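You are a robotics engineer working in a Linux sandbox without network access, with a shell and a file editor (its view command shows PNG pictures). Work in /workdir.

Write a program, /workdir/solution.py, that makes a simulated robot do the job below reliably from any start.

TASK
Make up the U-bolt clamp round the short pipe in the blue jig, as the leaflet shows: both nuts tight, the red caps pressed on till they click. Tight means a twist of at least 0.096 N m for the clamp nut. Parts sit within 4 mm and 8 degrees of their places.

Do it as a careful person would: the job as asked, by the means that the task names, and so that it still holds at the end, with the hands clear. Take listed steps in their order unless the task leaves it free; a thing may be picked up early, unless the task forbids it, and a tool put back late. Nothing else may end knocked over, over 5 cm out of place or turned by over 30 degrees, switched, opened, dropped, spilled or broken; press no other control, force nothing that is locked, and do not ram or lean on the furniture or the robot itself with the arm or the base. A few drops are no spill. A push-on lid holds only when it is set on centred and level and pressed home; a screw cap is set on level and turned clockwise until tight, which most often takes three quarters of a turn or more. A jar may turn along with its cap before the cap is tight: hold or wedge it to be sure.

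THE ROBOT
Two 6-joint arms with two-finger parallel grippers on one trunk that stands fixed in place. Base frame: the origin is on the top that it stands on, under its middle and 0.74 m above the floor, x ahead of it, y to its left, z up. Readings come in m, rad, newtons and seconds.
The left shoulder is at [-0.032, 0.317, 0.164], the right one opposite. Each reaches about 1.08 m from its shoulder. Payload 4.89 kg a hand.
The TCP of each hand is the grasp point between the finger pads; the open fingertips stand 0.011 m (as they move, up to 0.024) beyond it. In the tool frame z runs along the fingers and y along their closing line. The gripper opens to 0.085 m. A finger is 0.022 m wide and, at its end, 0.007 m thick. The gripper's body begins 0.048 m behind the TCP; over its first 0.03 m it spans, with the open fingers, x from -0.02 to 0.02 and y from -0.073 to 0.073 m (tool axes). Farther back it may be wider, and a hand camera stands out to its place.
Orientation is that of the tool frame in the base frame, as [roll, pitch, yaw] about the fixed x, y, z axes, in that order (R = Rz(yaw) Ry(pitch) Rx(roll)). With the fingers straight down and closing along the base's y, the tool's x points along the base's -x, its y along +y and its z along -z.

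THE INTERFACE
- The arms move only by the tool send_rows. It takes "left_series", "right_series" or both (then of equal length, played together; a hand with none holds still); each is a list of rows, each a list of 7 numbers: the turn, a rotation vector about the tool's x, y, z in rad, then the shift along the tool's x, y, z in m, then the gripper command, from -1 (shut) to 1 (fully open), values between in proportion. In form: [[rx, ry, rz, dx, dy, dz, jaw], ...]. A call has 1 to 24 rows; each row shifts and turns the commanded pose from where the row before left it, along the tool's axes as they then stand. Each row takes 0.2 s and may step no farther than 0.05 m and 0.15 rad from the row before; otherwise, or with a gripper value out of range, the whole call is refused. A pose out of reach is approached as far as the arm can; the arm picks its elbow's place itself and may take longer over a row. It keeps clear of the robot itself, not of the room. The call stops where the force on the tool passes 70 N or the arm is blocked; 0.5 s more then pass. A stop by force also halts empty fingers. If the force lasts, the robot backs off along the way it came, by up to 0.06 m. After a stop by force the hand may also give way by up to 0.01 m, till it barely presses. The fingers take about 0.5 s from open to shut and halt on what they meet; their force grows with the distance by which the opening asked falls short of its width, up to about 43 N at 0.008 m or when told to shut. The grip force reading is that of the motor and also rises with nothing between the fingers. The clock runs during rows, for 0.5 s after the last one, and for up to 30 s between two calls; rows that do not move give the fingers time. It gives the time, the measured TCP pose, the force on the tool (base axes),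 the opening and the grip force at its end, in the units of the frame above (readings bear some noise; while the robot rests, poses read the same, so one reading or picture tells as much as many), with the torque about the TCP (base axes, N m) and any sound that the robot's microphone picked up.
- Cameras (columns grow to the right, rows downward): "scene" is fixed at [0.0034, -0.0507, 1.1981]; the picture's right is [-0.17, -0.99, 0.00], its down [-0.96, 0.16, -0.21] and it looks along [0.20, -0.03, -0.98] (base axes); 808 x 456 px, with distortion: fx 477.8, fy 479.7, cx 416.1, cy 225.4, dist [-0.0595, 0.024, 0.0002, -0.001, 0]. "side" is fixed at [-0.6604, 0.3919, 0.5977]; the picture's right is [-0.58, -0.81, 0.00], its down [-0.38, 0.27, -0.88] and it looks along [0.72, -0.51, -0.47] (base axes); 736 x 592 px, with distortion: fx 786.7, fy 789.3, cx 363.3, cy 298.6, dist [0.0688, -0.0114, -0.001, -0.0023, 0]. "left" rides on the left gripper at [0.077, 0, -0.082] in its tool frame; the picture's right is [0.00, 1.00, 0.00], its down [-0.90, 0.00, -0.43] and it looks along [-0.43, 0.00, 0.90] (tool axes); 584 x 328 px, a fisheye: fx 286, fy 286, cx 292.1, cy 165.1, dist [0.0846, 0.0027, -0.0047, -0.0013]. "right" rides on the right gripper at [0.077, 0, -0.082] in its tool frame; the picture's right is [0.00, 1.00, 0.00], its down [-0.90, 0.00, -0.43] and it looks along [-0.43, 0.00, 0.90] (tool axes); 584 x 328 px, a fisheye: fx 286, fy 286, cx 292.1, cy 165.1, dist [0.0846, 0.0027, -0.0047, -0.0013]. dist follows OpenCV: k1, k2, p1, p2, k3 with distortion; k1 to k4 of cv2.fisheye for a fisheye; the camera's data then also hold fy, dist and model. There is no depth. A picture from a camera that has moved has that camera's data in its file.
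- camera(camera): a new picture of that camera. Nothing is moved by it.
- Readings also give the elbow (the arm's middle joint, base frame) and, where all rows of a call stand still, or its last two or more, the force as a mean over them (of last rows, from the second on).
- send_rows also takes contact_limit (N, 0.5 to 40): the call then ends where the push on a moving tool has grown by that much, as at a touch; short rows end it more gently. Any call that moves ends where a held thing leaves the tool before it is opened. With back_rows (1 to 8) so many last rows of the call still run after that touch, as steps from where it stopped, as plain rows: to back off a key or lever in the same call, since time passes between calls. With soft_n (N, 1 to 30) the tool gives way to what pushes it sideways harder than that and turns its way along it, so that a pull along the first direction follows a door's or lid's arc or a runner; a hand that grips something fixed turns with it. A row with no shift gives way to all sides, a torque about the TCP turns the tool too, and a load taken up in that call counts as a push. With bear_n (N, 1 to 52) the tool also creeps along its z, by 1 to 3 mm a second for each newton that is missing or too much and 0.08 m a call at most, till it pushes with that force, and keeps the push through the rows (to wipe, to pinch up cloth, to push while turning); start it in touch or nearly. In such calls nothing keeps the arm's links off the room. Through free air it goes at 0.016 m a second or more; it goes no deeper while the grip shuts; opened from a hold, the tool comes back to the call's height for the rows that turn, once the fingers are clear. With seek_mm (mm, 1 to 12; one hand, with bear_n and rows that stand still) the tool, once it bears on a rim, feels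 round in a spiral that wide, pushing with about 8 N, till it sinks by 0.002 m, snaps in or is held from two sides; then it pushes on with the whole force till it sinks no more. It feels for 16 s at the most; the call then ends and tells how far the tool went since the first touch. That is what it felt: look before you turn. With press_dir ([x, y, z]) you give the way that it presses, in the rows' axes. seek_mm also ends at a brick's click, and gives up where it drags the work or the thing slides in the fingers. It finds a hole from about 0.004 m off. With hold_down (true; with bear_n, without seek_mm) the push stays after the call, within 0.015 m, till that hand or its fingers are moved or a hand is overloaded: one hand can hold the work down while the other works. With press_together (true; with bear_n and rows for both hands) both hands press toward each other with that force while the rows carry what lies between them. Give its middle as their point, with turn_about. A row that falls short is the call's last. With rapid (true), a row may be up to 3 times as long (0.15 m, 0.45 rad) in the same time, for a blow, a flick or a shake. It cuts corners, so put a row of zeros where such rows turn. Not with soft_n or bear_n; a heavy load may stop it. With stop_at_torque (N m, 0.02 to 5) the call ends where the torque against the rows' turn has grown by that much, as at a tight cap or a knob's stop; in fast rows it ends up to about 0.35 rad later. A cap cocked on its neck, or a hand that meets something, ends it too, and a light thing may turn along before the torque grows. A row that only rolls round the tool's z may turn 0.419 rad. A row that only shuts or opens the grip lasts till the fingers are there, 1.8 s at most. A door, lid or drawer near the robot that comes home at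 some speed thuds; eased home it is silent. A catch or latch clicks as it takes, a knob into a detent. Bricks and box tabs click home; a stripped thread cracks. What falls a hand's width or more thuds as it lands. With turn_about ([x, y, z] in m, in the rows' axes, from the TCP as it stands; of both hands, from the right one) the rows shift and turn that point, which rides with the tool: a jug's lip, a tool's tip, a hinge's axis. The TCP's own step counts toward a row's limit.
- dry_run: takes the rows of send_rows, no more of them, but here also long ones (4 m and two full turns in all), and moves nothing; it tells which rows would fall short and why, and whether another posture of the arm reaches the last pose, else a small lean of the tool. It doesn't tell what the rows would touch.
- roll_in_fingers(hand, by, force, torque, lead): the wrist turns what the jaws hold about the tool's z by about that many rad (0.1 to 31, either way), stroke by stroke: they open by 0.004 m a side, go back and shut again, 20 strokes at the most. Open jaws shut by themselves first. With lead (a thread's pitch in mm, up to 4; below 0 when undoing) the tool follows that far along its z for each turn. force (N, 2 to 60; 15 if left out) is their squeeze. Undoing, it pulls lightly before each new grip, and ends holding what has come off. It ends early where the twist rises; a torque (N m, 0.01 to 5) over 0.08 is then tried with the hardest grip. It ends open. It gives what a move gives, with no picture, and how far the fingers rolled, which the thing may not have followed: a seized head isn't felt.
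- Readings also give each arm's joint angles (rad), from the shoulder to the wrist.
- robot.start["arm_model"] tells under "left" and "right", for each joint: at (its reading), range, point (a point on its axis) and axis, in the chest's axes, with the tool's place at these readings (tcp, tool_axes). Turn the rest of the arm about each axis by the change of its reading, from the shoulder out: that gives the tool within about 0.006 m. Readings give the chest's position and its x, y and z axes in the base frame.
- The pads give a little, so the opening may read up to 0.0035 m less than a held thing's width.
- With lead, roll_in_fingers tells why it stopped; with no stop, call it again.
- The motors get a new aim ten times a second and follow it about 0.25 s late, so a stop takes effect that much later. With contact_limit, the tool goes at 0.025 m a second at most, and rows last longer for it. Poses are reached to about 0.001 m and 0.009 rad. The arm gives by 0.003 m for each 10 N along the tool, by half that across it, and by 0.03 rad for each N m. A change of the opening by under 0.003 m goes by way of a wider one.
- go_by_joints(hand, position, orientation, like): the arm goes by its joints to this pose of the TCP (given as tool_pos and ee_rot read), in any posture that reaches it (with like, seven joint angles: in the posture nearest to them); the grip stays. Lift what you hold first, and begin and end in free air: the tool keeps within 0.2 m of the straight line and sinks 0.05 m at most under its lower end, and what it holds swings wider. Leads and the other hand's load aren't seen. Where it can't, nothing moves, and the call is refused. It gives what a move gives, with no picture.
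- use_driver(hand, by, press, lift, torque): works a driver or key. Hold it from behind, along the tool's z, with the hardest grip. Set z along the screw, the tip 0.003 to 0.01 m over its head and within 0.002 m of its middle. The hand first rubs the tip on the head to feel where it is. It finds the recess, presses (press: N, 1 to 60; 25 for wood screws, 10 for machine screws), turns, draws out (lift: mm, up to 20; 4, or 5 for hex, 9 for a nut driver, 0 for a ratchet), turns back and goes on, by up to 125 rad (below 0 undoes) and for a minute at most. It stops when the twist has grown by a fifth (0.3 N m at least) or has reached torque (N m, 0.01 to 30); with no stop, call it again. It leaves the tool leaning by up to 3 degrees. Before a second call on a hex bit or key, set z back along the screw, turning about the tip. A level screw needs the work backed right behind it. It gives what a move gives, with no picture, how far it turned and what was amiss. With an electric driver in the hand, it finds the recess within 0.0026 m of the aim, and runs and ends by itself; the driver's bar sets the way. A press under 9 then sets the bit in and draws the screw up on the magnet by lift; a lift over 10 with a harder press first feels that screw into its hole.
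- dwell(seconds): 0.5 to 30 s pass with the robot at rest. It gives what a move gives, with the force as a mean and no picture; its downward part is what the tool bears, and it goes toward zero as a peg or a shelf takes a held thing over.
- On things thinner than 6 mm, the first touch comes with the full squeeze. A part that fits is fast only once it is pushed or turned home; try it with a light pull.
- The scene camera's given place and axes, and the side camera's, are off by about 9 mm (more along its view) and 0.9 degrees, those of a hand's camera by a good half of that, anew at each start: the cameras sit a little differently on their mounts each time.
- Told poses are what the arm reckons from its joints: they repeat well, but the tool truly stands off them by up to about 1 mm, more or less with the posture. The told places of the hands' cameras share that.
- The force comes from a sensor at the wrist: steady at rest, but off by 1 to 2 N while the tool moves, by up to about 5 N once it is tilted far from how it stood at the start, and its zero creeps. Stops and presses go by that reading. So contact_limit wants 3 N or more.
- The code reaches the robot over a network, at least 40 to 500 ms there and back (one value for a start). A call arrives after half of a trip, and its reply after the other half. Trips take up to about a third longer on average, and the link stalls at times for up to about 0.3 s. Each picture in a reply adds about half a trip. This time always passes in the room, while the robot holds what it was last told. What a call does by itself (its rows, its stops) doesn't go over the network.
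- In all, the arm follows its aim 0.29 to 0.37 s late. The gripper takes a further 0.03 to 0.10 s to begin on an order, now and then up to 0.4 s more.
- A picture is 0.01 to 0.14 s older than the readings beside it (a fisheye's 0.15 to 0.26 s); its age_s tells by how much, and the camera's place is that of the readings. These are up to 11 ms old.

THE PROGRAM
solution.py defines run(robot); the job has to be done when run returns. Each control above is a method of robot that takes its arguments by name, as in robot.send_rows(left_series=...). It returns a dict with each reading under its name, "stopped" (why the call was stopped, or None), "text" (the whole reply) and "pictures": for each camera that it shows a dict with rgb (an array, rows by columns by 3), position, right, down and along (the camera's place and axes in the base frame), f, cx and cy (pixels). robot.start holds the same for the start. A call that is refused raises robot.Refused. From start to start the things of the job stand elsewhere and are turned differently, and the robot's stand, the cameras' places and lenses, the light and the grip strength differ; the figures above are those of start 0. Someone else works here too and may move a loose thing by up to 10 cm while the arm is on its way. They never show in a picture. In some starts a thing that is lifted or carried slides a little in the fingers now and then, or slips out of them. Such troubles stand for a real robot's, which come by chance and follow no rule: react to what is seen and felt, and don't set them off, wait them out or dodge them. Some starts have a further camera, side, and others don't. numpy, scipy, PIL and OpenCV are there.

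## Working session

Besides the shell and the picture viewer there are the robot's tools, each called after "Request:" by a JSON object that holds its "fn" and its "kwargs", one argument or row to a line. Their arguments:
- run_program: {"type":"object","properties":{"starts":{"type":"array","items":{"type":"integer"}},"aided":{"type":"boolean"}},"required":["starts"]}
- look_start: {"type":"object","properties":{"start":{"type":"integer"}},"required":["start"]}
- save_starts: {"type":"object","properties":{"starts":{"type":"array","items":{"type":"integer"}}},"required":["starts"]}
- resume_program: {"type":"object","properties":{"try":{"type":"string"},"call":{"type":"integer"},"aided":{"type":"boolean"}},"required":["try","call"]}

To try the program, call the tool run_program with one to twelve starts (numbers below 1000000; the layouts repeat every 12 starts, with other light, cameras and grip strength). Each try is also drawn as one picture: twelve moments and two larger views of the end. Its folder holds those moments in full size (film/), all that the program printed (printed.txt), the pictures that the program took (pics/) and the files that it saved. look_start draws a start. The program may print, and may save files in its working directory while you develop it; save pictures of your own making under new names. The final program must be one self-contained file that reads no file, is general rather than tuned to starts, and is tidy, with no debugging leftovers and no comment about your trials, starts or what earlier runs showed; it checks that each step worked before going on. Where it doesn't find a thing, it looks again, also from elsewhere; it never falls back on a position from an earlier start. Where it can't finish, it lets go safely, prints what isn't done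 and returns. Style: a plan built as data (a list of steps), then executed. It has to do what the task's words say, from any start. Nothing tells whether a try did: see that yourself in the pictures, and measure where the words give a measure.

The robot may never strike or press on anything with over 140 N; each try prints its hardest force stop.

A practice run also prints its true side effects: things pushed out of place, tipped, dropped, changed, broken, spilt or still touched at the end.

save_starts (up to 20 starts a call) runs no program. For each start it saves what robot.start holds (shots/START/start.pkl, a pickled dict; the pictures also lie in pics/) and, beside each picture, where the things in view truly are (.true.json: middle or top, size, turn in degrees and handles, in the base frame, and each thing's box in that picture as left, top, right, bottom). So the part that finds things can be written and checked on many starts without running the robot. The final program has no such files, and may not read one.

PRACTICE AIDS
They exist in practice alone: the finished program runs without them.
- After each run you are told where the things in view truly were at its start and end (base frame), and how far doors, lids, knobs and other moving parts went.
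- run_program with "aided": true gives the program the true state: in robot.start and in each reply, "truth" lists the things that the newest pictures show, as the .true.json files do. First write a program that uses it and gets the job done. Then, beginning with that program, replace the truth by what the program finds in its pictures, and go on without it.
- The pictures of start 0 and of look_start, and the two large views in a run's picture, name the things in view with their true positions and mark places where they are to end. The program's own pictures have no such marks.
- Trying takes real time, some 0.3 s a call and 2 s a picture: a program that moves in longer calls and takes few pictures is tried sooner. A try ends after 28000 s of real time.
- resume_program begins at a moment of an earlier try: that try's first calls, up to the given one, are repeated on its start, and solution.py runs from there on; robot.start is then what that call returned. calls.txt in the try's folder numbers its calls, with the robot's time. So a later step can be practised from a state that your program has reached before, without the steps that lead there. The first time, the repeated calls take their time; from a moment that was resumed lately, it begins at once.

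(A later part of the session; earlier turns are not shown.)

View /workdir/pics/m0.png

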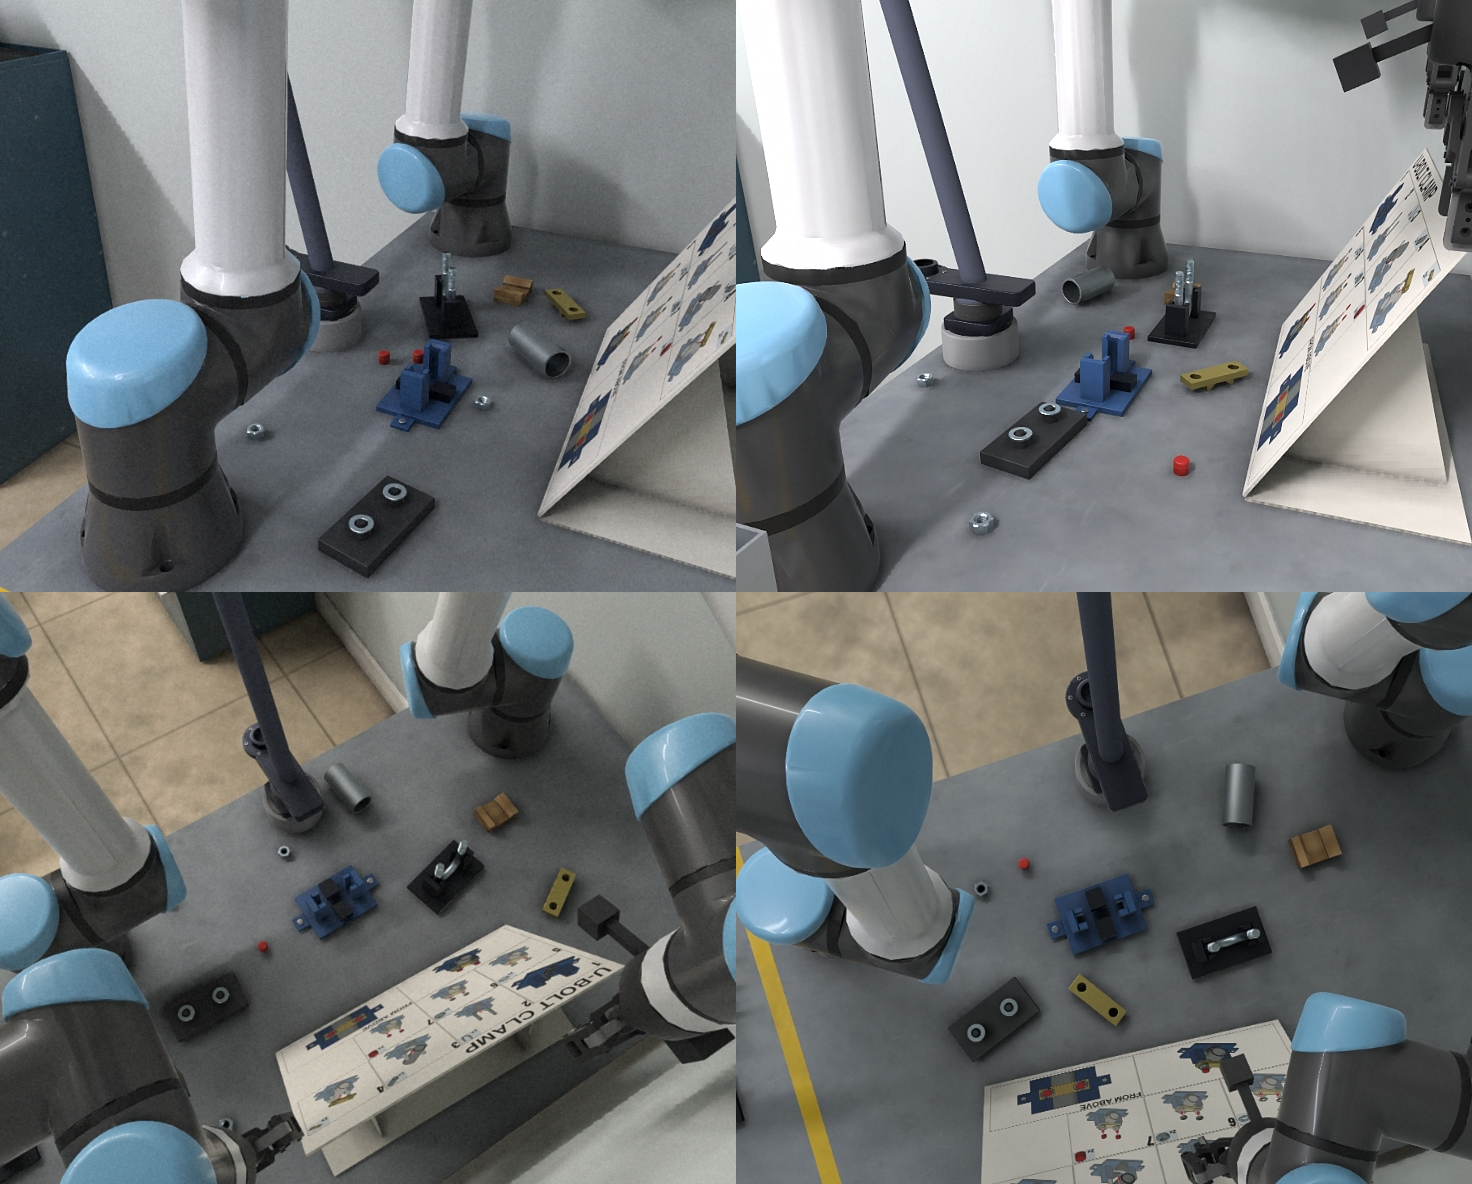

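```bash
mkdir -p /workdir/dev; cd /workdir; cat > dev/base.py <<'E'
import numpy as np, pickle, time, os
from scipy.spatial.transform import Rotation as Rot
def down(yaw, tilt=0.0):
    """tool x heading = yaw"""
    c,s=np.cos(yaw),np.sin(yaw)
    return np.array([[c,s,0],[s,-c,0],[0,0,-1.0]])@Rot.from_rotvec([0,tilt,0]).as_matrix()
class B:
    def __init__(s,robot):
        s.r=robot; s.last=robot.start; s.jaw={h:min(1,robot.start[h+'_opening']/0.0425-1) if robot.start[h+'_grasp_force']<3 else -1 for h in('left','right')}; s.n=0
    def pose(s,h):
        return np.array(s.last[h+'_tool_pos']),Rot.from_euler('xyz',s.last[h+'_ee_rot']).as_matrix()
    def rows(s,h,p,R,jaw=None,step=0.04,turn=0.14,hold=0):
        p0,R0=s.pose(h)
        if jaw is not None: s.jaw[h]=jaw
        rv=Rot.from_matrix(R0.T@R).as_rotvec()
        n=int(max(1,np.ceil(np.linalg.norm(p-p0)/step),np.ceil(np.linalg.norm(rv)/turn)))
        out=[];Rc=R0
        for i in range(n):
            out.append([*(rv/n),*(Rc.T@(p-p0)/n),s.jaw[h]]); Rc=Rc@Rot.from_rotvec(rv/n).as_matrix()
        out+=[[0]*6+[s.jaw[h]]]*hold
        return [[float(v) for v in r] for r in out]
    def move(s,h,p,R=None,jaw=None,step=0.04,hold=0,verbose=True,**kw):
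        p=np.array(p,float)
        if R is None: R=s.pose(h)[1]
        rows=s.rows(h,p,R,jaw,step,hold=hold)
        for i in range(0,len(rows),24):
            s.last=s.r.send_rows(**{h+'_series':rows[i:i+24]},**kw)
            if s.last['stopped']: break
        if verbose: s.show(h,p,R)
        return s.last
    def show(s,h,p=None,R=None):
        q,Q=s.pose(h); l=s.last
        print(h,'t',l['t'],q, '' if p is None else ('err',((q-p)*1000).round(1).tolist(),Rot.from_matrix(Q@R.T).as_rotvec().round(3).tolist()),'F',l[h+'_contact_force'],'T',l[h+'_torque'],'op',l[h+'_opening'],l[h+'_grasp_force'],'stop',l['stopped'],{k:v for k,v in l.items() if not k.startswith(('left_','right_','chest')) and k not in('t','stopped','text','pictures','truth','arm_model')})
    def grip(s,h,w):
        s.jaw[h]=float(np.clip(w/0.0425-1,-1,1))
        s.last=s.r.send_rows(**{h+'_series':[[0]*6+[s.jaw[h]]]}); s.show(h)
    def shot(s,c,tag=''):
        r=s.r.camera(camera=c); p=dict(r['pictures'][c])
        if c in('left','right'): p['tool']=s.pose(c); p['opening']=s.last[c+'_opening']; p['q']=s.last[c+'_joint angles']
        p['truth']=r.get('truth'); p['cam']=c
        pickle.dump(p,open(f'shot{s.n:03d}{tag}.pkl','wb')); s.n+=1
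        return r
E
cat > solution.py <<'E'
import sys; sys.path.insert(0,'/workdir/dev')
from base import *
def run(robot):
    b=B(robot); print(os.getcwd(), [k for k in dir(robot) if not k.startswith('_')])
    r=b.move('left',[0.2,0.05,0.32],down(np.pi)); print(r['text'],r.keys(),r['pictures'].keys())
    r=b.shot('left'); print(r['text'],r.keys()); 
    for t in r['truth']: print(t)
    b.move('left',[0.2,0.05,0.30],down(np.pi/2)); b.shot('left')
    b.move('left',[0.2,0.05,0.30],down(0.9)); b.shot('left')
    b.move('left',[0.15,-0.03,0.15],down(np.pi/2)); b.shot('left')
    b.move('left',[0.15,-0.03,0.09],down(np.pi/2)); r=b.shot('left')
    for t in r['truth']: print(t)
    b.move('left',[0.15,-0.03,0.09],down(np.pi*0.75)); b.shot('left')
    b.move('left',[0.15,-0.03,0.09],down(np.pi)); b.shot('left')
    b.move('left',[0.15,-0.03,0.15],down(np.pi)); b.shot('left')
    b.move('left',[0.207,0.146,0.13],down(np.pi)); b.shot('left')
    b.move('left',[0.207,0.146,0.13],down(np.pi/2)); b.shot('left')
    b.move('left',[0.296,0.295,0.13],down(np.pi)); b.shot('left')
    for p in ([0.0,0.0,0.1],[-0.004,-0.282,0.02],[0.001,0.165,0.02],[0.131,-0.323,0.02]):
        r=robot.dry_run(left_series=b.rows('left',np.array(p),down(np.pi),step=4)); print(r)
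E
```

```text
(no output)
```

Request:
{"fn": "run_program", "kwargs": {
  "starts": [0],
  "aided": true
}}

```text
start 0: the program ran to its end; ended at 26 s after 26 calls; force stops 0; side effects: none; picture: runs/003_start0/film.png
truly, at the start (base frame, m): u-bolt middle [0.207, 0.146, 0.051], turned -82.0 degrees; short pipe middle [0.296, 0.295, 0.021], turned 52.0 degrees; saddle middle [0.001, 0.165, 0.008], turned 68.0 degrees; clamp washer middle [0.164, -0.155, 0.027], turned -75.0 degrees; clamp washer middle [0.178, -0.209, 0.027], turned -75.0 degrees; clamp nut middle [0.131, -0.323, 0.005], turned 49.0 degrees; red thread cap middle [0.065, -0.266, 0.008], turned 102.0 degrees; clamp nut middle [0.238, 0.049, 0.005], turned -153.0 degrees; red thread cap middle [-0.004, -0.282, 0.008], turned 28.0 degrees; leaflet middle [0.413, -0.057, 0.133], turned -76.0 degrees; rack post middle [0.211, -0.614, 0.128], turned -90.0 degrees; rack post middle [0.211, -0.686, 0.128], turned -90.0 degrees; washer board middle [0.171, -0.182, 0.015], turned -75.0 degrees; black holder middle [0.208, 0.146, 0.026], turned -82.0 degrees; post holder middle [0.215, -0.65, 0.015], turned -90.0 degrees
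truly, at the end (base frame, m): u-bolt middle [0.207, 0.146, 0.051], turned -82.0 degrees; short pipe middle [0.296, 0.295, 0.021], turned 52.0 degrees; saddle middle [0.001, 0.165, 0.008], turned 68.0 degrees; clamp washer middle [0.164, -0.155, 0.027], turned -75.0 degrees; clamp washer middle [0.178, -0.209, 0.027], turned -75.0 degrees; clamp nut middle [0.131, -0.323, 0.005], turned 49.0 degrees; red thread cap middle [0.065, -0.266, 0.008], turned 102.0 degrees; clamp nut middle [0.238, 0.049, 0.005], turned -153.0 degrees; red thread cap middle [-0.004, -0.282, 0.008], turned 28.0 degrees; pipe rest middle [0.15, 0.29, 0.01], turned -90.0 degrees; black holder middle [0.208, 0.146, 0.026], turned -82.0 degrees; rack post middle [0.211, -0.614, 0.128], turned -90.0 degrees; rack post middle [0.211, -0.686, 0.128], turned -90.0 degrees; leaflet middle [0.413, -0.057, 0.133], turned -76.0 degrees; post holder middle [0.215, -0.65, 0.015], turned -90.0 degrees
 'pictures': {}}
{'stopped': None, 'text': 'left hand would fall short: row 1 (row 1: the arm would meet the other arm; short by 0.17 m and 0.0 rad; no clear posture reaches the last pose from here)', 'left hand would fall short': 'row 1 (row 1: the arm would meet the other arm; short by 0.17 m and 0.0 rad; no clear posture reaches the last pose from here)', 'truth': [{'name': 'u-bolt', 'centre': [0.207, 0.146, 0.051], 'size': [0.07, 0.012, 0.089], 'yaw': -82.0, 'tilt': 1, 'foot_top_z': [0.007, 0.096]}, {'name': 'short pipe', 'centre': [0.296, 0.295, 0.021], 'size': [0.042, 0.084, 0.042], 'yaw': 52.0, 'tilt': 7, 'foot_top_z': [-0.003, 0.045]}, {'name': 'saddle', 'centre': [0.001, 0.165, 0.008], 'size': [0.084, 0.026, 0.016], 'yaw': 68.0, 'tilt': 0, 'foot_top_z': [0.0, 0.017]}, {'name': 'clamp washer', 'centre':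 [0.164, -0.155, 0.027], 'size': [0.024, 0.024, 0.002], 'yaw': -75.0, 'tilt': 0, 'foot_top_z': [0.026, 0.029]}, {'name': 'clamp washer', 'centre': [0.178, -0.209, 0.027], 'size': [0.024, 0.024, 0.002], 'yaw': -75.0, 'tilt': 0, 'foot_top_z': [0.026, 0.029]}, {'name': 'clamp nut', 'centre': [0.131, -0.323, 0.005], 'size': [0.019, 0.022, 0.01], 'yaw': 49.0, 'tilt': 0, 'foot_top_z': [0.0, 0.01]}, {'name': 'red thread cap', 'centre': [0.065, -0.266, 0.008], 'size': [0.016, 0.016, 0.015], 'yaw': 102.0, 'tilt': 0, 'foot_top_z': [0.0, 0.015]}, {'name': 'clamp nut', 'centre': [0.238, 0.049, 0.005], 'size': [0.019, 0.022, 0.01], 'yaw': -153.0, 'tilt': 0, 'foot_top_z': [0.0, 0.01]}, {'name': 'red thread cap', 'centre': [-0.004, -0.282, 0.008], 'size': [0.016, 0.016, 0.015], 'yaw': 28.0, 'tilt': 0, 'foot_top_z': [0.0, 0.015]}, {'name': 'pipe rest', 'centre': [0.15, 0.29, 0.01], 'size': [0.06, 0.044, 0.02], 'yaw': -90.0, 'tilt': 0, 'foot_top_z': [0.0, 0.02]}, {'name': 'black holder', 'centre': [0.208, 0.146, 0.026], 'size': [0.12, 0.07, 0.051], 'yaw': -82.0, 'tilt': 0, 'foot_top_z': [0.0, 0.051]}, {'name': 'rack post', 'centre': [0.211, -0.614, 0.128], 'size': [0.02, 0.028, 0.24], 'yaw': -90.0, 'tilt': 0, 'foot_top_z': [0.008, 0.248]}, {'name': 'rack post', 'centre': [0.211, -0.686, 0.128], 'size': [0.02, 0.028, 0.24], 'yaw': -90.0, 'tilt': 0, 'foot_top_z': [0.008, 0.248]}, {'name': 'leaflet', 'centre': [0.413, -0.057, 0.133], 'size': [0.42, 0.193, 0.265], 'yaw': -76.0, 'tilt': 0, 'foot_top_z': [0.0, 0.265]}, {'name': 'post holder', 'centre': [0.215, -0.65, 0.015], 'size': [0.14, 0.064, 0.03], 'yaw': -90.0, 'tilt': 0, 'foot_top_z': [0.0, 0.03]}], 'pictures': {}}
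```

```bash
cd /workdir; ls -R runs/003_start0 | head -80; cut -c1-420 runs/003_start0/printed.txt | grep -v "^{'name'"; cat runs/003_start0/calls.txt | cut -c1-200 | head
```

```text
runs/003_start0:
calls.txt
film
film.png
pics
printed.txt
shot000.pkl
shot001.pkl
shot002.pkl
shot003.pkl
shot004.pkl
shot005.pkl
shot006.pkl
shot007.pkl
shot008.pkl
shot009.pkl
shot010.pkl
solution.py

runs/003_start0/film:
00_0s.png
01_0s.png
02_5s.png
03_5s.png
04_11s.png
05_11s.png
06_16s.png
07_16s.png
08_22s.png
09_22s.png
10_26s.png
11_26s.png

runs/003_start0/pics:
000_left.json
000_left.png
000_right.json
000_right.png
000_scene.json
000_scene.png
000_side.json
000_side.png
002_left.json
002_left.png
005_left.json
005_left.png
007_left.json
007_left.png
009_left.json
009_left.png
012_left.json
012_left.png
014_left.json
014_left.png
016_left.json
016_left.png
019_left.json
019_left.png
021_left.json
021_left.png
024_left.json
024_left.png
026_left.json
026_left.png
/workdir/runs/003_start0 ['Refused', 'start']
left t 1.9 [0.1995 0.0508 0.32  ] ('err', [-0.5, 0.8, 0.0], [-0.002, -0.003, 0.0]) F [-0.1, 0.3, -0.3] T [-0.01, -0.01, 0.0] op 0.0853 0.0 stop None {"left joints allow a turn about the tool's z of": [3.84, -2.094]}
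t: 1.9
left_tool_pos: [0.1995, 0.0508, 0.32]
left_ee_rot: [-3.14, 0.003, 3.142]
left_contact_force: [-0.1, 0.3, -0.3]
left_torque: [-0.01, -0.01, 0.0]
left_opening: 0.0853
left_grasp_force: 0.0
left_joint angles: [0.864, -0.29, 0.0, 1.887, 1.6, 1.573, 0.864]
left_elbow: [-0.0239, 0.5082, 0.571]
right_tool_pos: [0.5092, -0.5292, 0.2602]
right_ee_rot: [-3.141, 0.0, 3.14]
right_contact_force: [-0.1, 0.1, -0.5]
right_torque: [0.02, 0.0, 0.0]
right_opening: 0.0853
right_grasp_force: 0.1
right_joint angles: [-0.532, -0.096, 0.0, 1.885, 1.789, 1.571, -0.532]
right_elbow: [0.029, -0.3932, 0.5869]
left joints allow a turn about the tool's z of: [3.84, -2.094]
chest position: [-0.0, -0.0001, 0.1641]
chest axes: [[1.0, 0.0001, 0.0], [-0.0001, 1.0, 0.0], [0.0, 0.0, 1.0]] dict_keys(['stopped', 'text', 't', 'left_tool_pos', 'left_ee_rot', 'left_contact_force', 'left_torque', 'left_opening', 'left_grasp_force', 'left_joint angles', 'left_elbow', 'right_tool_pos', 'right_ee_rot', 'right_contact_force', 'right_torque', 'right_opening', 'right_grasp_force', 'right_joint angles', 'right_elbow', "left joints allow a turn 
taken dict_keys(['stopped', 'text', 'taken', 'truth', 'pictures'])
left t 5.3 [0.2006 0.0494 0.2999] ('err', [0.6, -0.6, -0.1], [0.001, 0.002, 0.0]) F [0.2, 0.5, 0.2] T [-0.08, 0.04, 0.01] op 0.0853 0.1 stop None {"left joints allow a turn about the tool's z of": [2.269, -3.665]}
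left t 7.2 [0.2003 0.0494 0.2999] ('err', [0.3, -0.6, -0.1], [0.004, 0.002, -0.005]) F [-0.3, 0.3, 0.2] T [-0.04, -0.03, -0.02] op 0.0853 0.0 stop None {"left joints allow a turn about the tool's z of": [1.571, -4.363]}
left t 9.2 [ 0.1496 -0.0296  0.1498] ('err', [-0.4, 0.4, -0.2], [0.004, 0.002, 0.007]) F [-0.3, 0.3, 0.2] T [-0.04, -0.03, 0.02] op 0.0853 0.1 stop None {"left joints allow a turn about the tool's z of": [2.443, -3.491]}
left t 10.6 [ 0.1503 -0.0305  0.0902] ('err', [0.3, -0.5, 0.2], [-0.005, -0.002, -0.002]) F [0.0, 0.1, 0.3] T [-0.03, 0.01, 0.01] op 0.0853 0.1 stop None {"left joints allow a turn about the tool's z of": [2.443, -3.491]}
left t 12.7 [ 0.1502 -0.0306  0.09  ] ('err', [0.2, -0.6, 0.0], [-0.006, -0.001, -0.003]) F [-0.1, -0.2, 0.1] T [0.03, 0.01, -0.03] op 0.0853 0.0 stop None {"left joints allow a turn about the tool's z of": [3.316, -2.618]}
left t 14.9 [ 0.1496 -0.0295  0.0907] ('err', [-0.4, 0.5, 0.7], [0.002, 0.003, 0.002]) F [0.2, 0.3, -0.4] T [-0.05, 0.03, 0.0] op 0.0853 0.0 stop None {"left joints allow a turn about the tool's z of": [4.014, -1.92]}
left t 16.3 [ 0.1501 -0.03    0.1495] ('err', [0.1, 0.0, -0.5], [0.002, -0.0, -0.002]) F [0.2, 0.2, -0.5] T [-0.04, 0.03, -0.01] op 0.0853 0.0 stop None {"left joints allow a turn about the tool's z of": [4.014, -1.92]}
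left t 18.2 [0.2067 0.1462 0.1303] ('err', [-0.3, 0.2, 0.3], [-0.002, 0.0, -0.002]) F [-0.2, -0.4, -0.2] T [0.06, -0.01, -0.01] op 0.0853 0.1 stop None {"left joints allow a turn about the tool's z of": [3.665, -2.269]}
left t 21.6 [0.2066 0.1459 0.13  ] ('err', [-0.4, -0.1, 0.0], [0.003, 0.002, 0.0]) F [-0.5, 0.3, -0.4] T [-0.05, -0.08, -0.02] op 0.0853 0.0 stop None {"left joints allow a turn about the tool's z of": [2.094, -3.84]}
left t 24.9 [0.2958 0.2951 0.1311] ('err', [-0.2, 0.1, 1.1], [0.002, -0.004, 0.004]) F [0.0, -0.5, -0.3] T [0.07, 0.0, 0.0] op 0.0853 0.0 stop None {"left joints allow a turn about the tool's z of": [2.967, -2.967]}
{'stopped': None, 'text': "left hand would fall short: row 1 (row 1: the arm would meet the robot's body; short by 0.057 m and 0.0 rad; no clear posture reaches the last pose from here)", 'left hand would fall short': "row 1 (row 1: the arm would meet the robot's body; short by 0.057 m and 0.0 rad; no clear posture reaches the last pose from here)", 'truth': [{'name': 'u-bolt', 'centre': [0.207, 0.146, 0.051], 'size'
{'stopped': None, 'text': 'left hand would fall short: row 1 (row 1: the arm would meet the other arm; short by 0.068 m and 0.0 rad; no clear posture reaches the last pose from here; it does with the tool turned by [0.0, -0.524, 0.0] rad about the base axes)', 'left hand would fall short': 'row 1 (row 1: the arm would meet the other arm; short by 0.068 m and 0.0 rad; no clear posture reaches the last pose from here; 
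{'stopped': None, 'text': "left hand would fall short: row 1 (row 1: the arm would meet the robot's body; short by 0.24 m and 0.0 rad; another posture of the arm reaches the last pose)", 'left hand would fall short': "row 1 (row 1: the arm would meet the robot's body; short by 0.24 m and 0.0 rad; another posture of the arm reaches the last pose)", 'truth': [{'name': 'u-bolt', 'centre': [0.207, 0.146, 0.051], 'size': 
{'stopped': None, 'text': 'left hand would fall short: row 1 (row 1: the arm would meet the other arm; short by 0.17 m and 0.0 rad; no clear posture reaches the last pose from here)', 'left hand would fall short': 'row 1 (row 1: the arm would meet the other arm; short by 0.17 m and 0.0 rad; no clear posture reaches the last pose from here)', 'truth': [{'name': 'u-bolt', 'centre': [0.207, 0.146, 0.051], 'size': [0.07,
1 1.9 s send_rows
2 2.0 s camera
3 5.3 s send_rows
4 5.5 s camera
5 7.2 s send_rows
6 7.4 s camera
7 9.2 s send_rows
8 9.4 s camera
9 10.6 s send_rows
10 10.7 s camera
```

```bash
cd /workdir; cat > dev/mont.py <<'E'
import sys,cv2,numpy as np,pickle
# usage: mont.py out cols scale files...
out,cols,sc=sys.argv[1],int(sys.argv[2]),float(sys.argv[3])
crop=None; fs=sys.argv[4:]
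if ':' in fs[0]: crop=list(map(int,fs[0].split(':'))); fs=fs[1:]
ims=[]
for f in fs:
    im=pickle.load(open(f,'rb'))['rgb'][...,::-1].copy() if f.endswith('pkl') else cv2.imread(f)
    if crop: im=im[crop[1]:crop[3],crop[0]:crop[2]]
    im=cv2.resize(im,None,fx=sc,fy=sc,interpolation=cv2.INTER_CUBIC if sc>1 else cv2.INTER_AREA)
    cv2.putText(im,f.split('/')[-1][:-4],(3,12),0,0.45,(0,255,255),1); ims.append(im)
H=max(i.shape[0] for i in ims);W=max(i.shape[1] for i in ims)
ims=[np.pad(i,((0,H-i.shape[0]),(0,W-i.shape[1]),(0,0))) for i in ims]
while len(ims)%cols: ims.append(ims[0]*0)
cv2.imwrite(out,np.vstack([np.hstack(ims[i:i+cols]) for i in range(0,len(ims),cols)]))
E
python3 dev/mont.py pics/m0.png 3 1 runs/003_start0/shot*.pkl; python3 dev/mont.py pics/m1.png 2 2.5 140:20:450:260 runs/003_start0/shot00[4589].pkl
```

```text
(no output)
```

View /workdir/pics/m0.png

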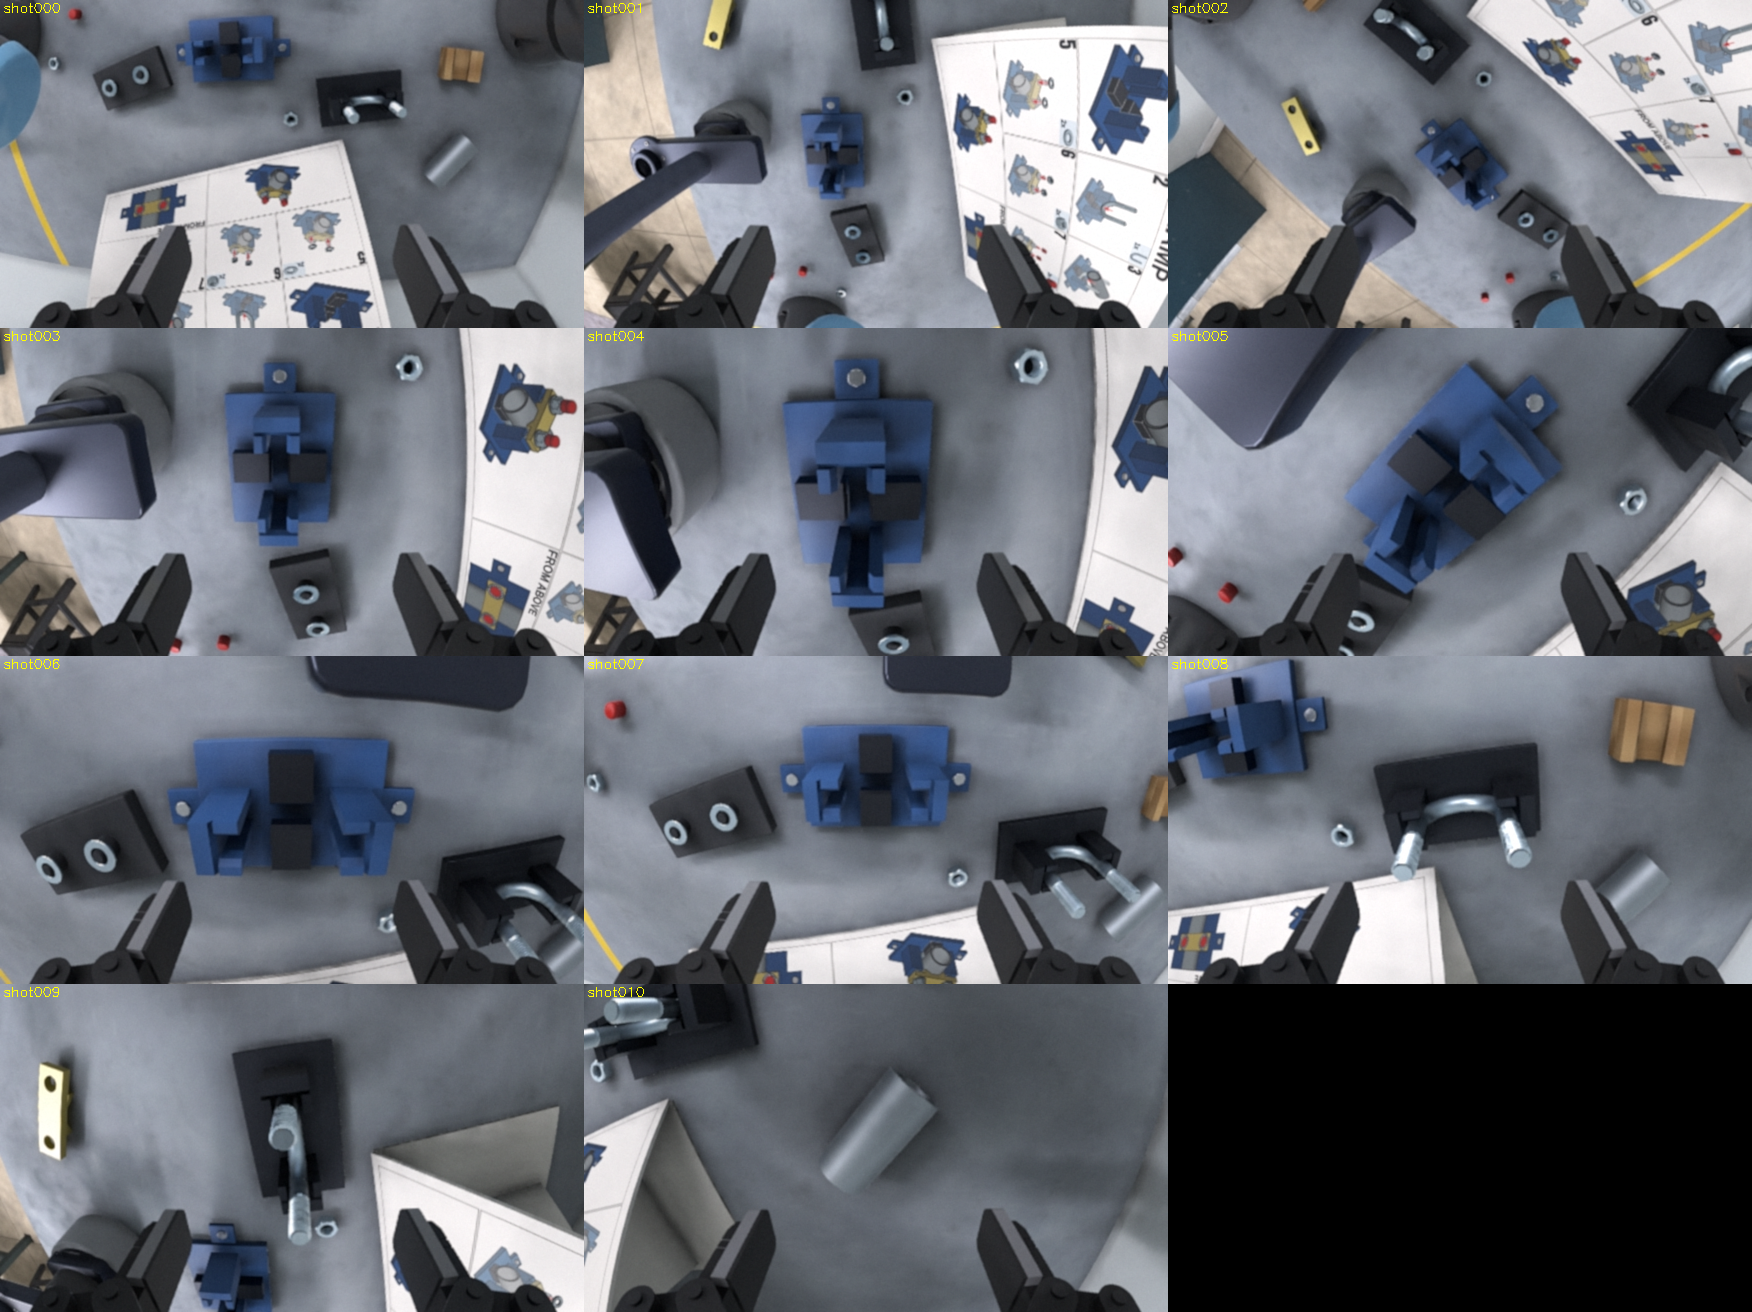

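View /workdir/pics/m1.png

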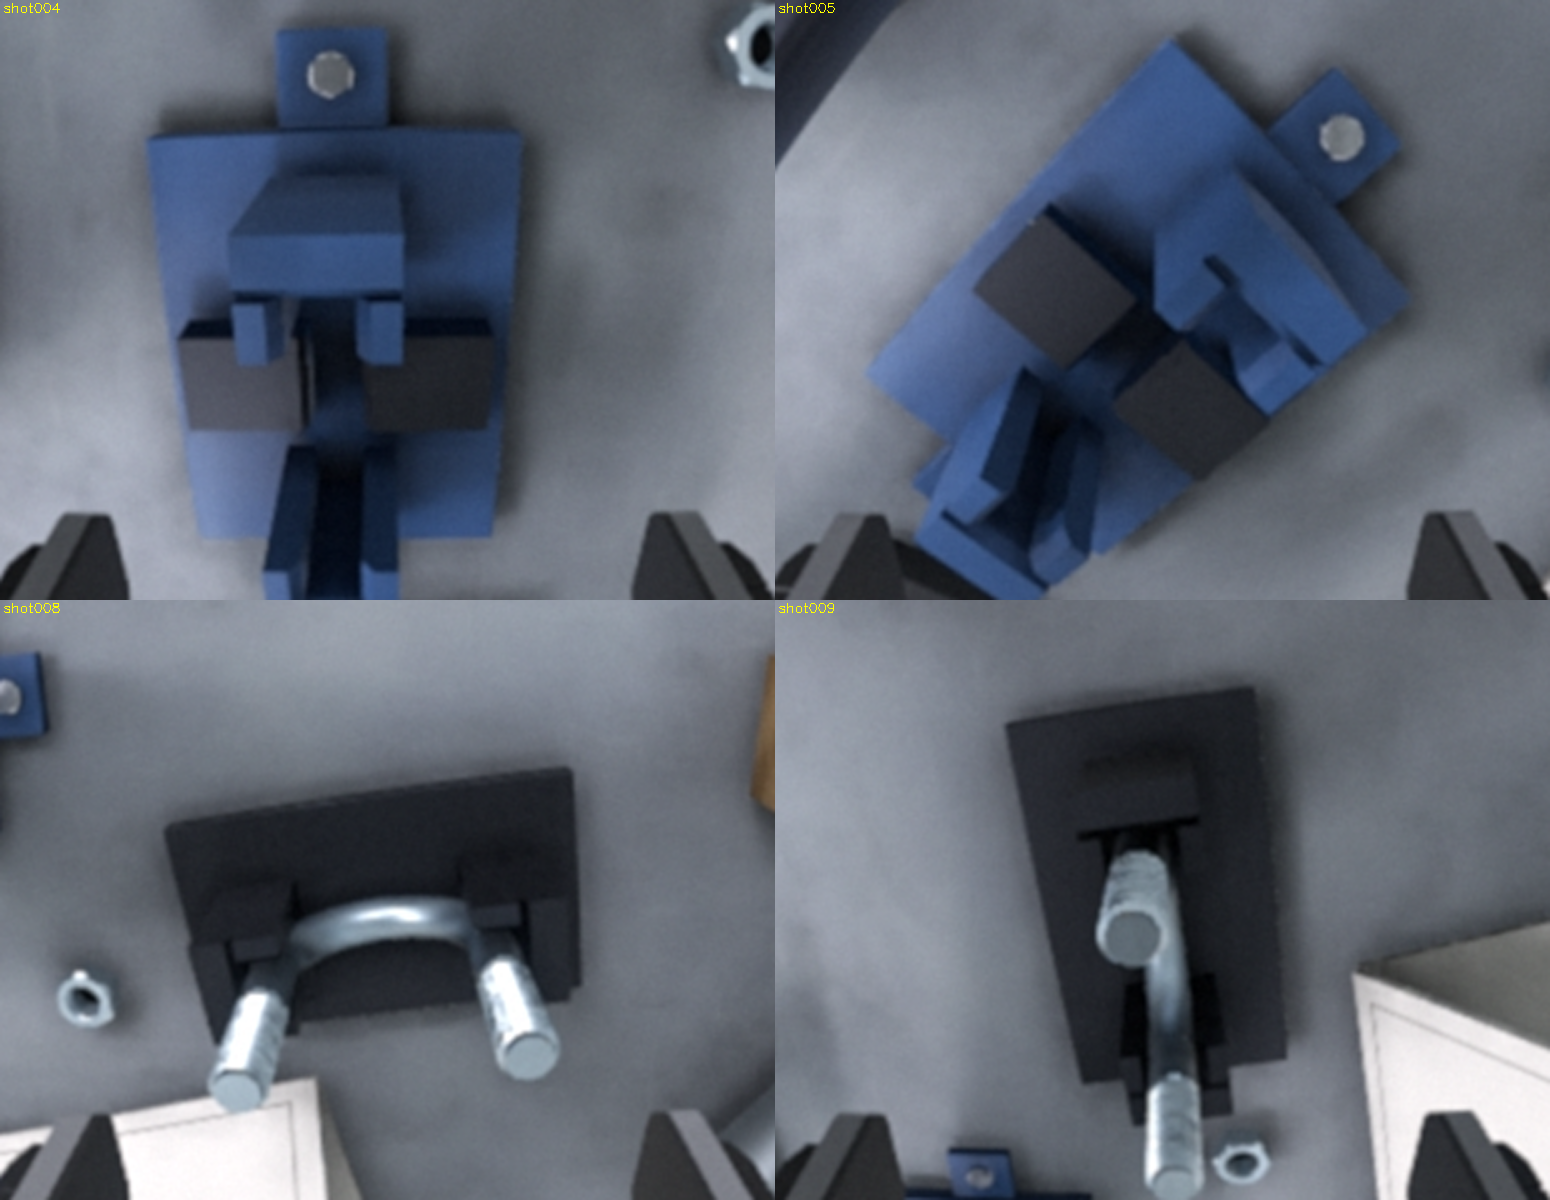

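```bash
cd /workdir; cat > dev/cam.py <<'E'
import numpy as np,cv2,pickle,glob
from scipy.spatial.transform import Rotation as Rot
from scipy.optimize import least_squares
def load(pat): return [pickle.load(open(f,'rb')) for f in sorted(glob.glob(pat))]
def ext(p,c):
    R=np.column_stack([p['right'],p['down'],p['along']]); u,_,vt=np.linalg.svd(R); R=u@vt
    return p['position']+R@c[:3], R@Rot.from_rotvec(c[3:6]).as_matrix()
def proj(p,c,X):
    t,R=ext(p,c); Y=(np.asarray(X,float)-t)@R
    k=p['dist']
    if p['model']=='fisheye':
        r=np.hypot(Y[...,0],Y[...,1])+1e-12; th=np.arctan2(r,Y[...,2]); t2=th*th
        s=th*(1+t2*(k[0]+t2*(k[1]+t2*(k[2]+t2*k[3]))))/r
        if len(c)>6: s=s*(1+c[6])
        a,b=Y[...,0]*s,Y[...,1]*s
    else:
        x,y=Y[...,0]/Y[...,2],Y[...,1]/Y[...,2]; r2=x*x+y*y; s=1+r2*(k[0]+r2*k[1])
        a=x*s+2*k[2]*x*y+k[3]*(r2+2*x*x); b=y*s+k[2]*(r2+2*y*y)+2*k[3]*x*y
    return np.stack([p['f']*a+p['cx'],p['fy']*b+p['cy']],-1)
def camray(p,uv):
    uv=np.asarray(uv,float); a=(uv[...,0]-p['cx'])/p['f']; b=(uv[...,1]-p['cy'])/p['fy']; d=np.hypot(a,b)+1e-12; k=p['dist']; th=d.copy()
    for _ in range(15):
        t2=th*th; th=d/(1+t2*(k[0]+t2*(k[1]+t2*(k[2]+t2*k[3])*(p['model']=='fisheye'))))
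    if p['model']!='fisheye': th=np.arctan(th)
    return np.stack([a/d*np.sin(th),b/d*np.sin(th),np.cos(th)],-1)
def ray(p,c,uv):
    t,R=ext(p,c); return t,camray(p,uv)@R.T
def hit(p,c,uv,z):
    t,d=ray(p,c,uv); return t+d*((z-t[2])/d[...,2:3])
def tri(obs,c):
    A=np.zeros((3,3));b=np.zeros(3)
    for p,uv in obs:
        t,d=ray(p,c,uv); M=np.eye(3)-np.outer(d,d); A+=M; b+=M@t
    X=np.linalg.solve(A,b); return X,[np.linalg.norm(proj(p,c,X)-uv).round(1) for p,uv in obs]
def ortho(p,c,x0,x1,y0,y1,z,res):
    xs=np.arange(x1,x0,-res); ys=np.arange(y1,y0,-res); Y,X=np.meshgrid(ys,xs)
    uv=proj(p,c,np.stack([X,Y,X*0+z],-1)).astype(np.float32)
    return cv2.remap(p['rgb'],uv[...,0],uv[...,1],cv2.INTER_CUBIC)
def siftcal(P):
    s=cv2.SIFT_create(contrastThreshold=0.02); K=[]
    for p in P:
        m=np.ones(p['rgb'].shape[:2],np.uint8); m[218:,:200]=0; m[218:,385:]=0
        k,d=s.detectAndCompute(cv2.cvtColor(p['rgb'],cv2.COLOR_RGB2GRAY),m); K.append((np.array([a.pt for a in k])-0.25,d))
    M=[]
    for i in range(len(P)):
        for j in range(i):
            mm=[a for a,b in cv2.BFMatcher().knnMatch(K[i][1],K[j][1],k=2) if a.distance<0.75*b.distance]
            if len(mm)>2 and np.linalg.norm(P[i]['position']-P[j]['position'])>0.03: M.append((i,j,camray(P[i],K[i][0][[a.queryIdx for a in mm]]),camray(P[j],K[j][0][[a.trainIdx for a in mm]])))
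    def f(c):
        o=[]
        for i,j,a,b in M:
            t1,R1=ext(P[i],c);t2,R2=ext(P[j],c); a=a@R1.T;b=b@R2.T; e=(t2-t1)/np.linalg.norm(t2-t1)
            o.append(286*np.sum(np.cross(a,e)*b,1)/np.sqrt(np.sum(np.cross(a,e)**2+np.cross(b,e)**2,1)))
        return np.concatenate(o+[c[:3]/0.01,c[3:]/0.02])
    c=np.zeros(6)
    for sc in(4,2,1,0.5): c=least_squares(f,c,loss='cauchy',f_scale=sc,x_scale=0.01).x
    r=np.abs(f(c)); print(len(r),(r<1).sum(),np.median(r),c.round(4))
    return c
E
cat > /tmp/a.py <<'E'
import sys; sys.path.insert(0,'/workdir/dev')
from cam import *
P=load('runs/003_start0/shot*.pkl'); c=siftcal(P)
def z(u,v,q): return np.array([(u-775*(q%2)+.5)/2.5-.5+140,(v-600*(q//2)+.5)/2.5-.5+20])
for n,a,b in [('bolt',(331,75),(1341,137)),('c1',(149,139),(1173,37)),('c2',(521,133),(1410,299)),('c3',(197,537),(867,373)),('c4',(493,537),(1100,555)),('tab',(387,30),(1402,146)),('posttop',(404,233),(1367,332)),('posttop in',(404,293),(1320,368)),('cheek',(403,363),(1270,415)),('cheek2',(236,363),(1155,308)),('pad',(181,340),(1040,213)),('pad2',(188,428),(975,290)),('pad3',(486,428),(1197,481))]:
    X,e=tri([(P[4],z(*a,0)),(P[5],z(*b,1))],c); print(n,(X*1000).round(1),e)
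for n,a,b in [('tip',(527,1054),(1135,935)),('tip2',(237,1088),(1175,1184)),('h',(570,771),(1007,725)),('h2',(168,828),(1083,1082)),('nut',(86,1000),(1241,1162))]:
    X,e=tri([(P[8],z(*a,2)),(P[9],z(*b,3))],c); print(n,(X*1000).round(1),e)
E
python3 /tmp/a.py
```

```text
1547 717 1.413689937356104 [ 0.0005 -0.0028  0.0077  0.0006 -0.0007  0.0032]
bolt [139.8  37.4   3.1] [np.float64(0.3), np.float64(0.3)]
c1 [98.6 25.4  4.3] [np.float64(1.0), np.float64(1.1)]
c2 [181.4  24.8   3.7] [np.float64(0.0), np.float64(0.0)]
c3 [ 98.1 -83.    7.8] [np.float64(0.3), np.float64(0.3)]
c4 [182.3 -88.    1.8] [np.float64(0.3), np.float64(0.3)]
tab [151.9  46.8   0.8] [np.float64(0.3), np.float64(0.3)]
posttop [154.   15.4  53.6] [np.float64(0.2), np.float64(0.1)]
posttop in [154.1   5.   52.4] [np.float64(0.0), np.float64(0.0)]
cheek [153.9  -6.9  54. ] [np.float64(0.1), np.float64(0.1)]
cheek2 [125.5  -6.8  53.7] [np.float64(0.0), np.float64(0.0)]
pad [103.7 -20.1  13.1] [np.float64(0.5), np.float64(0.5)]
pad2 [104.1 -41.   18.5] [np.float64(0.0), np.float64(0.0)]
pad3 [175.4 -42.8  16. ] [np.float64(0.1), np.float64(0.1)]
tip [202.8 173.2  90.3] [np.float64(0.1), np.float64(0.2)]
tip2 [210.1 117.5  91.1] [np.float64(0.5), np.float64(0.4)]
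h [165.2 199.8   2.6] [np.float64(0.1), np.float64(0.1)]
h2 [181.2  83.5   4. ] [np.float64(0.7), np.float64(0.6)]
nut [236.6  49.    6. ] [np.float64(0.1), np.float64(0.1)]
```

```bash
cd /workdir; cat > solution.py <<'E'
import sys; sys.path.insert(0,'/workdir/dev')
from base import *
CAM=np.array([0.077,0,-0.082]); AL=np.array([-0.431,0,0.902])
def look(b,h,X,yaw,tilt,d,up=0.15):
    R=down(yaw,tilt); a=Rot.from_rotvec([0,up,0]).apply(AL)
    b.move(h,np.array(X)-R@(CAM+a*d),R,hold=1); b.shot(h)
def run(robot):
    b=B(robot); h='left'
    b.move(h,[0.2,0.05,0.32],down(np.pi))
    print('zero rows')
    for i in range(3):
        b.last=robot.send_rows(left_series=[[0]*6+[1]]*2); b.show(h)
    print('small steps')
    for d in [0.0003]*4+[-0.0003]*4+[0.001]*2+[-0.001]*2:
        b.last=robot.send_rows(left_series=[[0,0,0,d,0,0,1]]); b.show(h)
    J=[0.14,-0.03,0.03]
    b.move(h,[0.16,0.0,0.2],down(np.pi/2))
    for yaw,t in [(np.pi/2,0.3),(np.pi/2,0),(np.pi/2,-0.35),(0.8,0),(0.8,0.3),(2.3,0.3),(2.3,0),(np.pi,0.3),(np.pi,0.6),(np.pi,0.9),(4,0.3),(4,0),(4.7,0),(4.7,-0.4)]:
        look(b,h,J,yaw,t,0.17 if t<0.5 else 0.19)
    b.move(h,[0.14,0.0,0.2],down(np.pi))
    for yaw,t in [(np.pi,0),(np.pi,-0.5),(2,0)]:
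        look(b,h,[0.171,-0.182,0.03],yaw,t,0.16,0)
    b.move(h,[0.18,0.0,0.2],down(np.pi))
    b.move(h,[0.2,0.146,0.2],down(np.pi))
    for yaw,t in [(np.pi,0),(np.pi,-0.5),(2,0)]:
        look(b,h,[0.207,0.146,0.07],yaw,t,0.16,0)
    b.move(h,[0.2,0.1,0.3],down(np.pi))
    b.shot('scene'); b.shot('side')
    for w in (0.06,0.04,0.02,0):
        b.grip(h,w); b.shot(h)
    b.grip(h,0.085)
    for q in ([-0.5,-0.2,0,1.6,1.4,1.571,0],):
        r=robot.go_by_joints(hand=h,position=[0.45,0.42,0.4],orientation=[3.1416,0,3.1416]); b.last=r; b.show(h); print(r['left_joint angles'])
    h='right'
    b.move(h,[0.25,-0.1,0.36],down(np.pi))
    b.move(h,[0.1,0.165,0.2],down(np.pi*1.5)); print(b.last['text'])
    b.move(h,[0.0,0.165,0.06],down(np.pi*1.5)); print(b.last['right_joint angles']); b.shot(h)
    b.move(h,[0.0,0.165,0.06],down(np.pi)); b.shot(h)
    b.shot('scene'); b.shot('side')
E
```

```text
(no output)
```

Request:
{"fn": "run_program", "kwargs": {
  "starts": [0],
  "aided": true
}}

```text
start 0: the program ran to its end; ended at 89 s after 81 calls; force stops 0; side effects: pressed on wallx+ with the arm or base; picture: runs/004_start0/film.png
truly, at the start (base frame, m): u-bolt middle [0.207, 0.146, 0.051], turned -82.0 degrees; short pipe middle [0.296, 0.295, 0.021], turned 52.0 degrees; saddle middle [0.001, 0.165, 0.008], turned 68.0 degrees; clamp washer middle [0.164, -0.155, 0.027], turned -75.0 degrees; clamp washer middle [0.178, -0.209, 0.027], turned -75.0 degrees; clamp nut middle [0.131, -0.323, 0.005], turned 49.0 degrees; red thread cap middle [0.065, -0.266, 0.008], turned 102.0 degrees; clamp nut middle [0.238, 0.049, 0.005], turned -153.0 degrees; red thread cap middle [-0.004, -0.282, 0.008], turned 28.0 degrees; leaflet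 middle [0.413, -0.057, 0.133], turned -76.0 degrees; rack post middle [0.211, -0.614, 0.128], turned -90.0 degrees; rack post middle [0.211, -0.686, 0.128], turned -90.0 degrees; washer board middle [0.171, -0.182, 0.015], turned -75.0 degrees; black holder middle [0.208, 0.146, 0.026], turned -82.0 degrees; post holder middle [0.215, -0.65, 0.015], turned -90.0 degrees
truly, at the end (base frame, m): u-bolt middle [0.207, 0.146, 0.051], turned -82.0 degrees; short pipe middle [0.296, 0.295, 0.021], turned 52.0 degrees; saddle middle [0.001, 0.165, 0.008], turned 68.0 degrees; clamp washer middle [0.164, -0.155, 0.027], turned -75.0 degrees; clamp washer middle [0.178, -0.209, 0.027], turned -75.0 degrees; clamp nut middle [0.131, -0.323, 0.005], turned 49.0 degrees; red thread cap middle [0.065, -0.266, 0.008], turned 102.0 degrees; clamp nut middle [0.238, 0.049, 0.005], turned -153.0 degrees; red thread cap middle [-0.004, -0.282, 0.008], turned 28.0 degrees; black holder middle [0.208, 0.146, 0.026], turned -82.0 degrees; pipe rest middle [0.15, 0.29, 0.01], turned -90.0 degrees; washer board middle [0.171, -0.182, 0.015], turned -75.0 degrees; leaflet middle [0.429, -0.059, 0.133], turned -78.0 degrees
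0, -0.1, 0.01] op 0.0853 0.1 stop None {'hardest press of base, trunk or arm so far': '280 N', 'stops so far': 2}
[-0.351, -0.284, 0.0, 1.676, 1.391, 1.569, -0.349]
right t 82.8 [ 0.2508 -0.1004  0.3606] ('err', [0.8, -0.4, 0.6], [-0.004, -0.003, -0.002]) F [1.1, 0.2, -0.1] T [0.05, 0.12, 0.02] op 0.0853 0.2 stop None {"right joints allow a turn about the tool's z of": [2.269, -3.665], 'hardest press of base, trunk or arm so far': '280 N', 'stops so far': 2}
right t 86.0 [0.0991 0.1659 0.2013] ('err', [-0.9, 0.9, 1.3], [0.002, 0.008, -0.0]) F [0.6, 0.1, 0.1] T [0.02, 0.06, 0.03] op 0.0853 0.0 stop None {"right joints allow a turn about the tool's z of": [0.524, -0.524], 'hardest press of base, trunk or arm so far': '280 N', 'stops so far': 2}
t: 86.0
left_tool_pos: [0.4504, 0.4199, 0.3999]
left_ee_rot: [3.138, 0.0, -3.14]
left_contact_force: [-0.6, 0.0, 0.3]
left_torque: [-0.01, -0.09, 0.0]
left_opening: 0.0853
left_grasp_force: 0.1
left_joint angles: [-0.347, -0.284, 0.0, 1.676, 1.393, 1.573, -0.346]
left_elbow: [-0.0501, 0.3729, 0.5721]
right_tool_pos: [0.0991, 0.1659, 0.2013]
right_ee_rot: [3.134, 0.002, -1.571]
right_contact_force: [0.6, 0.1, 0.1]
right_torque: [0.02, 0.06, 0.03]
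right_opening: 0.0853
right_grasp_force: 0.0
right_joint angles: [1.271, 0.244, 0.0, 1.674, 1.918, 1.564, -0.3]
right_elbow: [0.0839, -0.3201, 0.576]
right joints allow a turn about the tool's z of: [0.524, -0.524]
chest position: [-0.0, -0.0001, 0.1641]
chest axes: [[1.0, 0.0, 0.0], [0.0, 1.0, 0.0], [0.0, 0.0, 1.0]]
hardest press of base, trunk or arm so far: 280 N
stops so far: 2
right t 86.9 [0.0871 0.1659 0.1844] ('err', [87.1, 0.9, 124.4], [0.002, 0.008, -0.0]) F [0.6, 0.1, -0.1] T [0.01, 0.05, 0.02] op 0.0853 0.1 stop None {'right hand out of reach, approached as far as the arm can': 'row 1 (row 1: the arm would meet the other arm; short by 0.014 m and 0.0 rad)', "right joints allow a turn about the tool's z of": [0.0, 0.0], 'hardest press of base, trunk or arm so far': '280 N', 'stops so far': 2}
[1.292, 0.257, 0.0, 1.702, 1.958, 1.564, -0.279]
right t 88.0 [0.0873 0.1658 0.1845] ('err', [87.3, 0.8, 124.5], [0.007, 0.004, 1.563]) F [0.4, 0.2, -0.1] T [0.01, 0.02, 0.05] op 0.0853 0.1 stop None {'right hand out of reach, approached as far as the arm can': 'row 1 (row 1: the arm would meet the other arm; short by 0.012 m and 0.122 rad)', "right joints allow a turn about the tool's z of": [0.0, 0.0], 'hardest press of base, trunk or arm so far': '280 N', 'stops so far': 2}
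```

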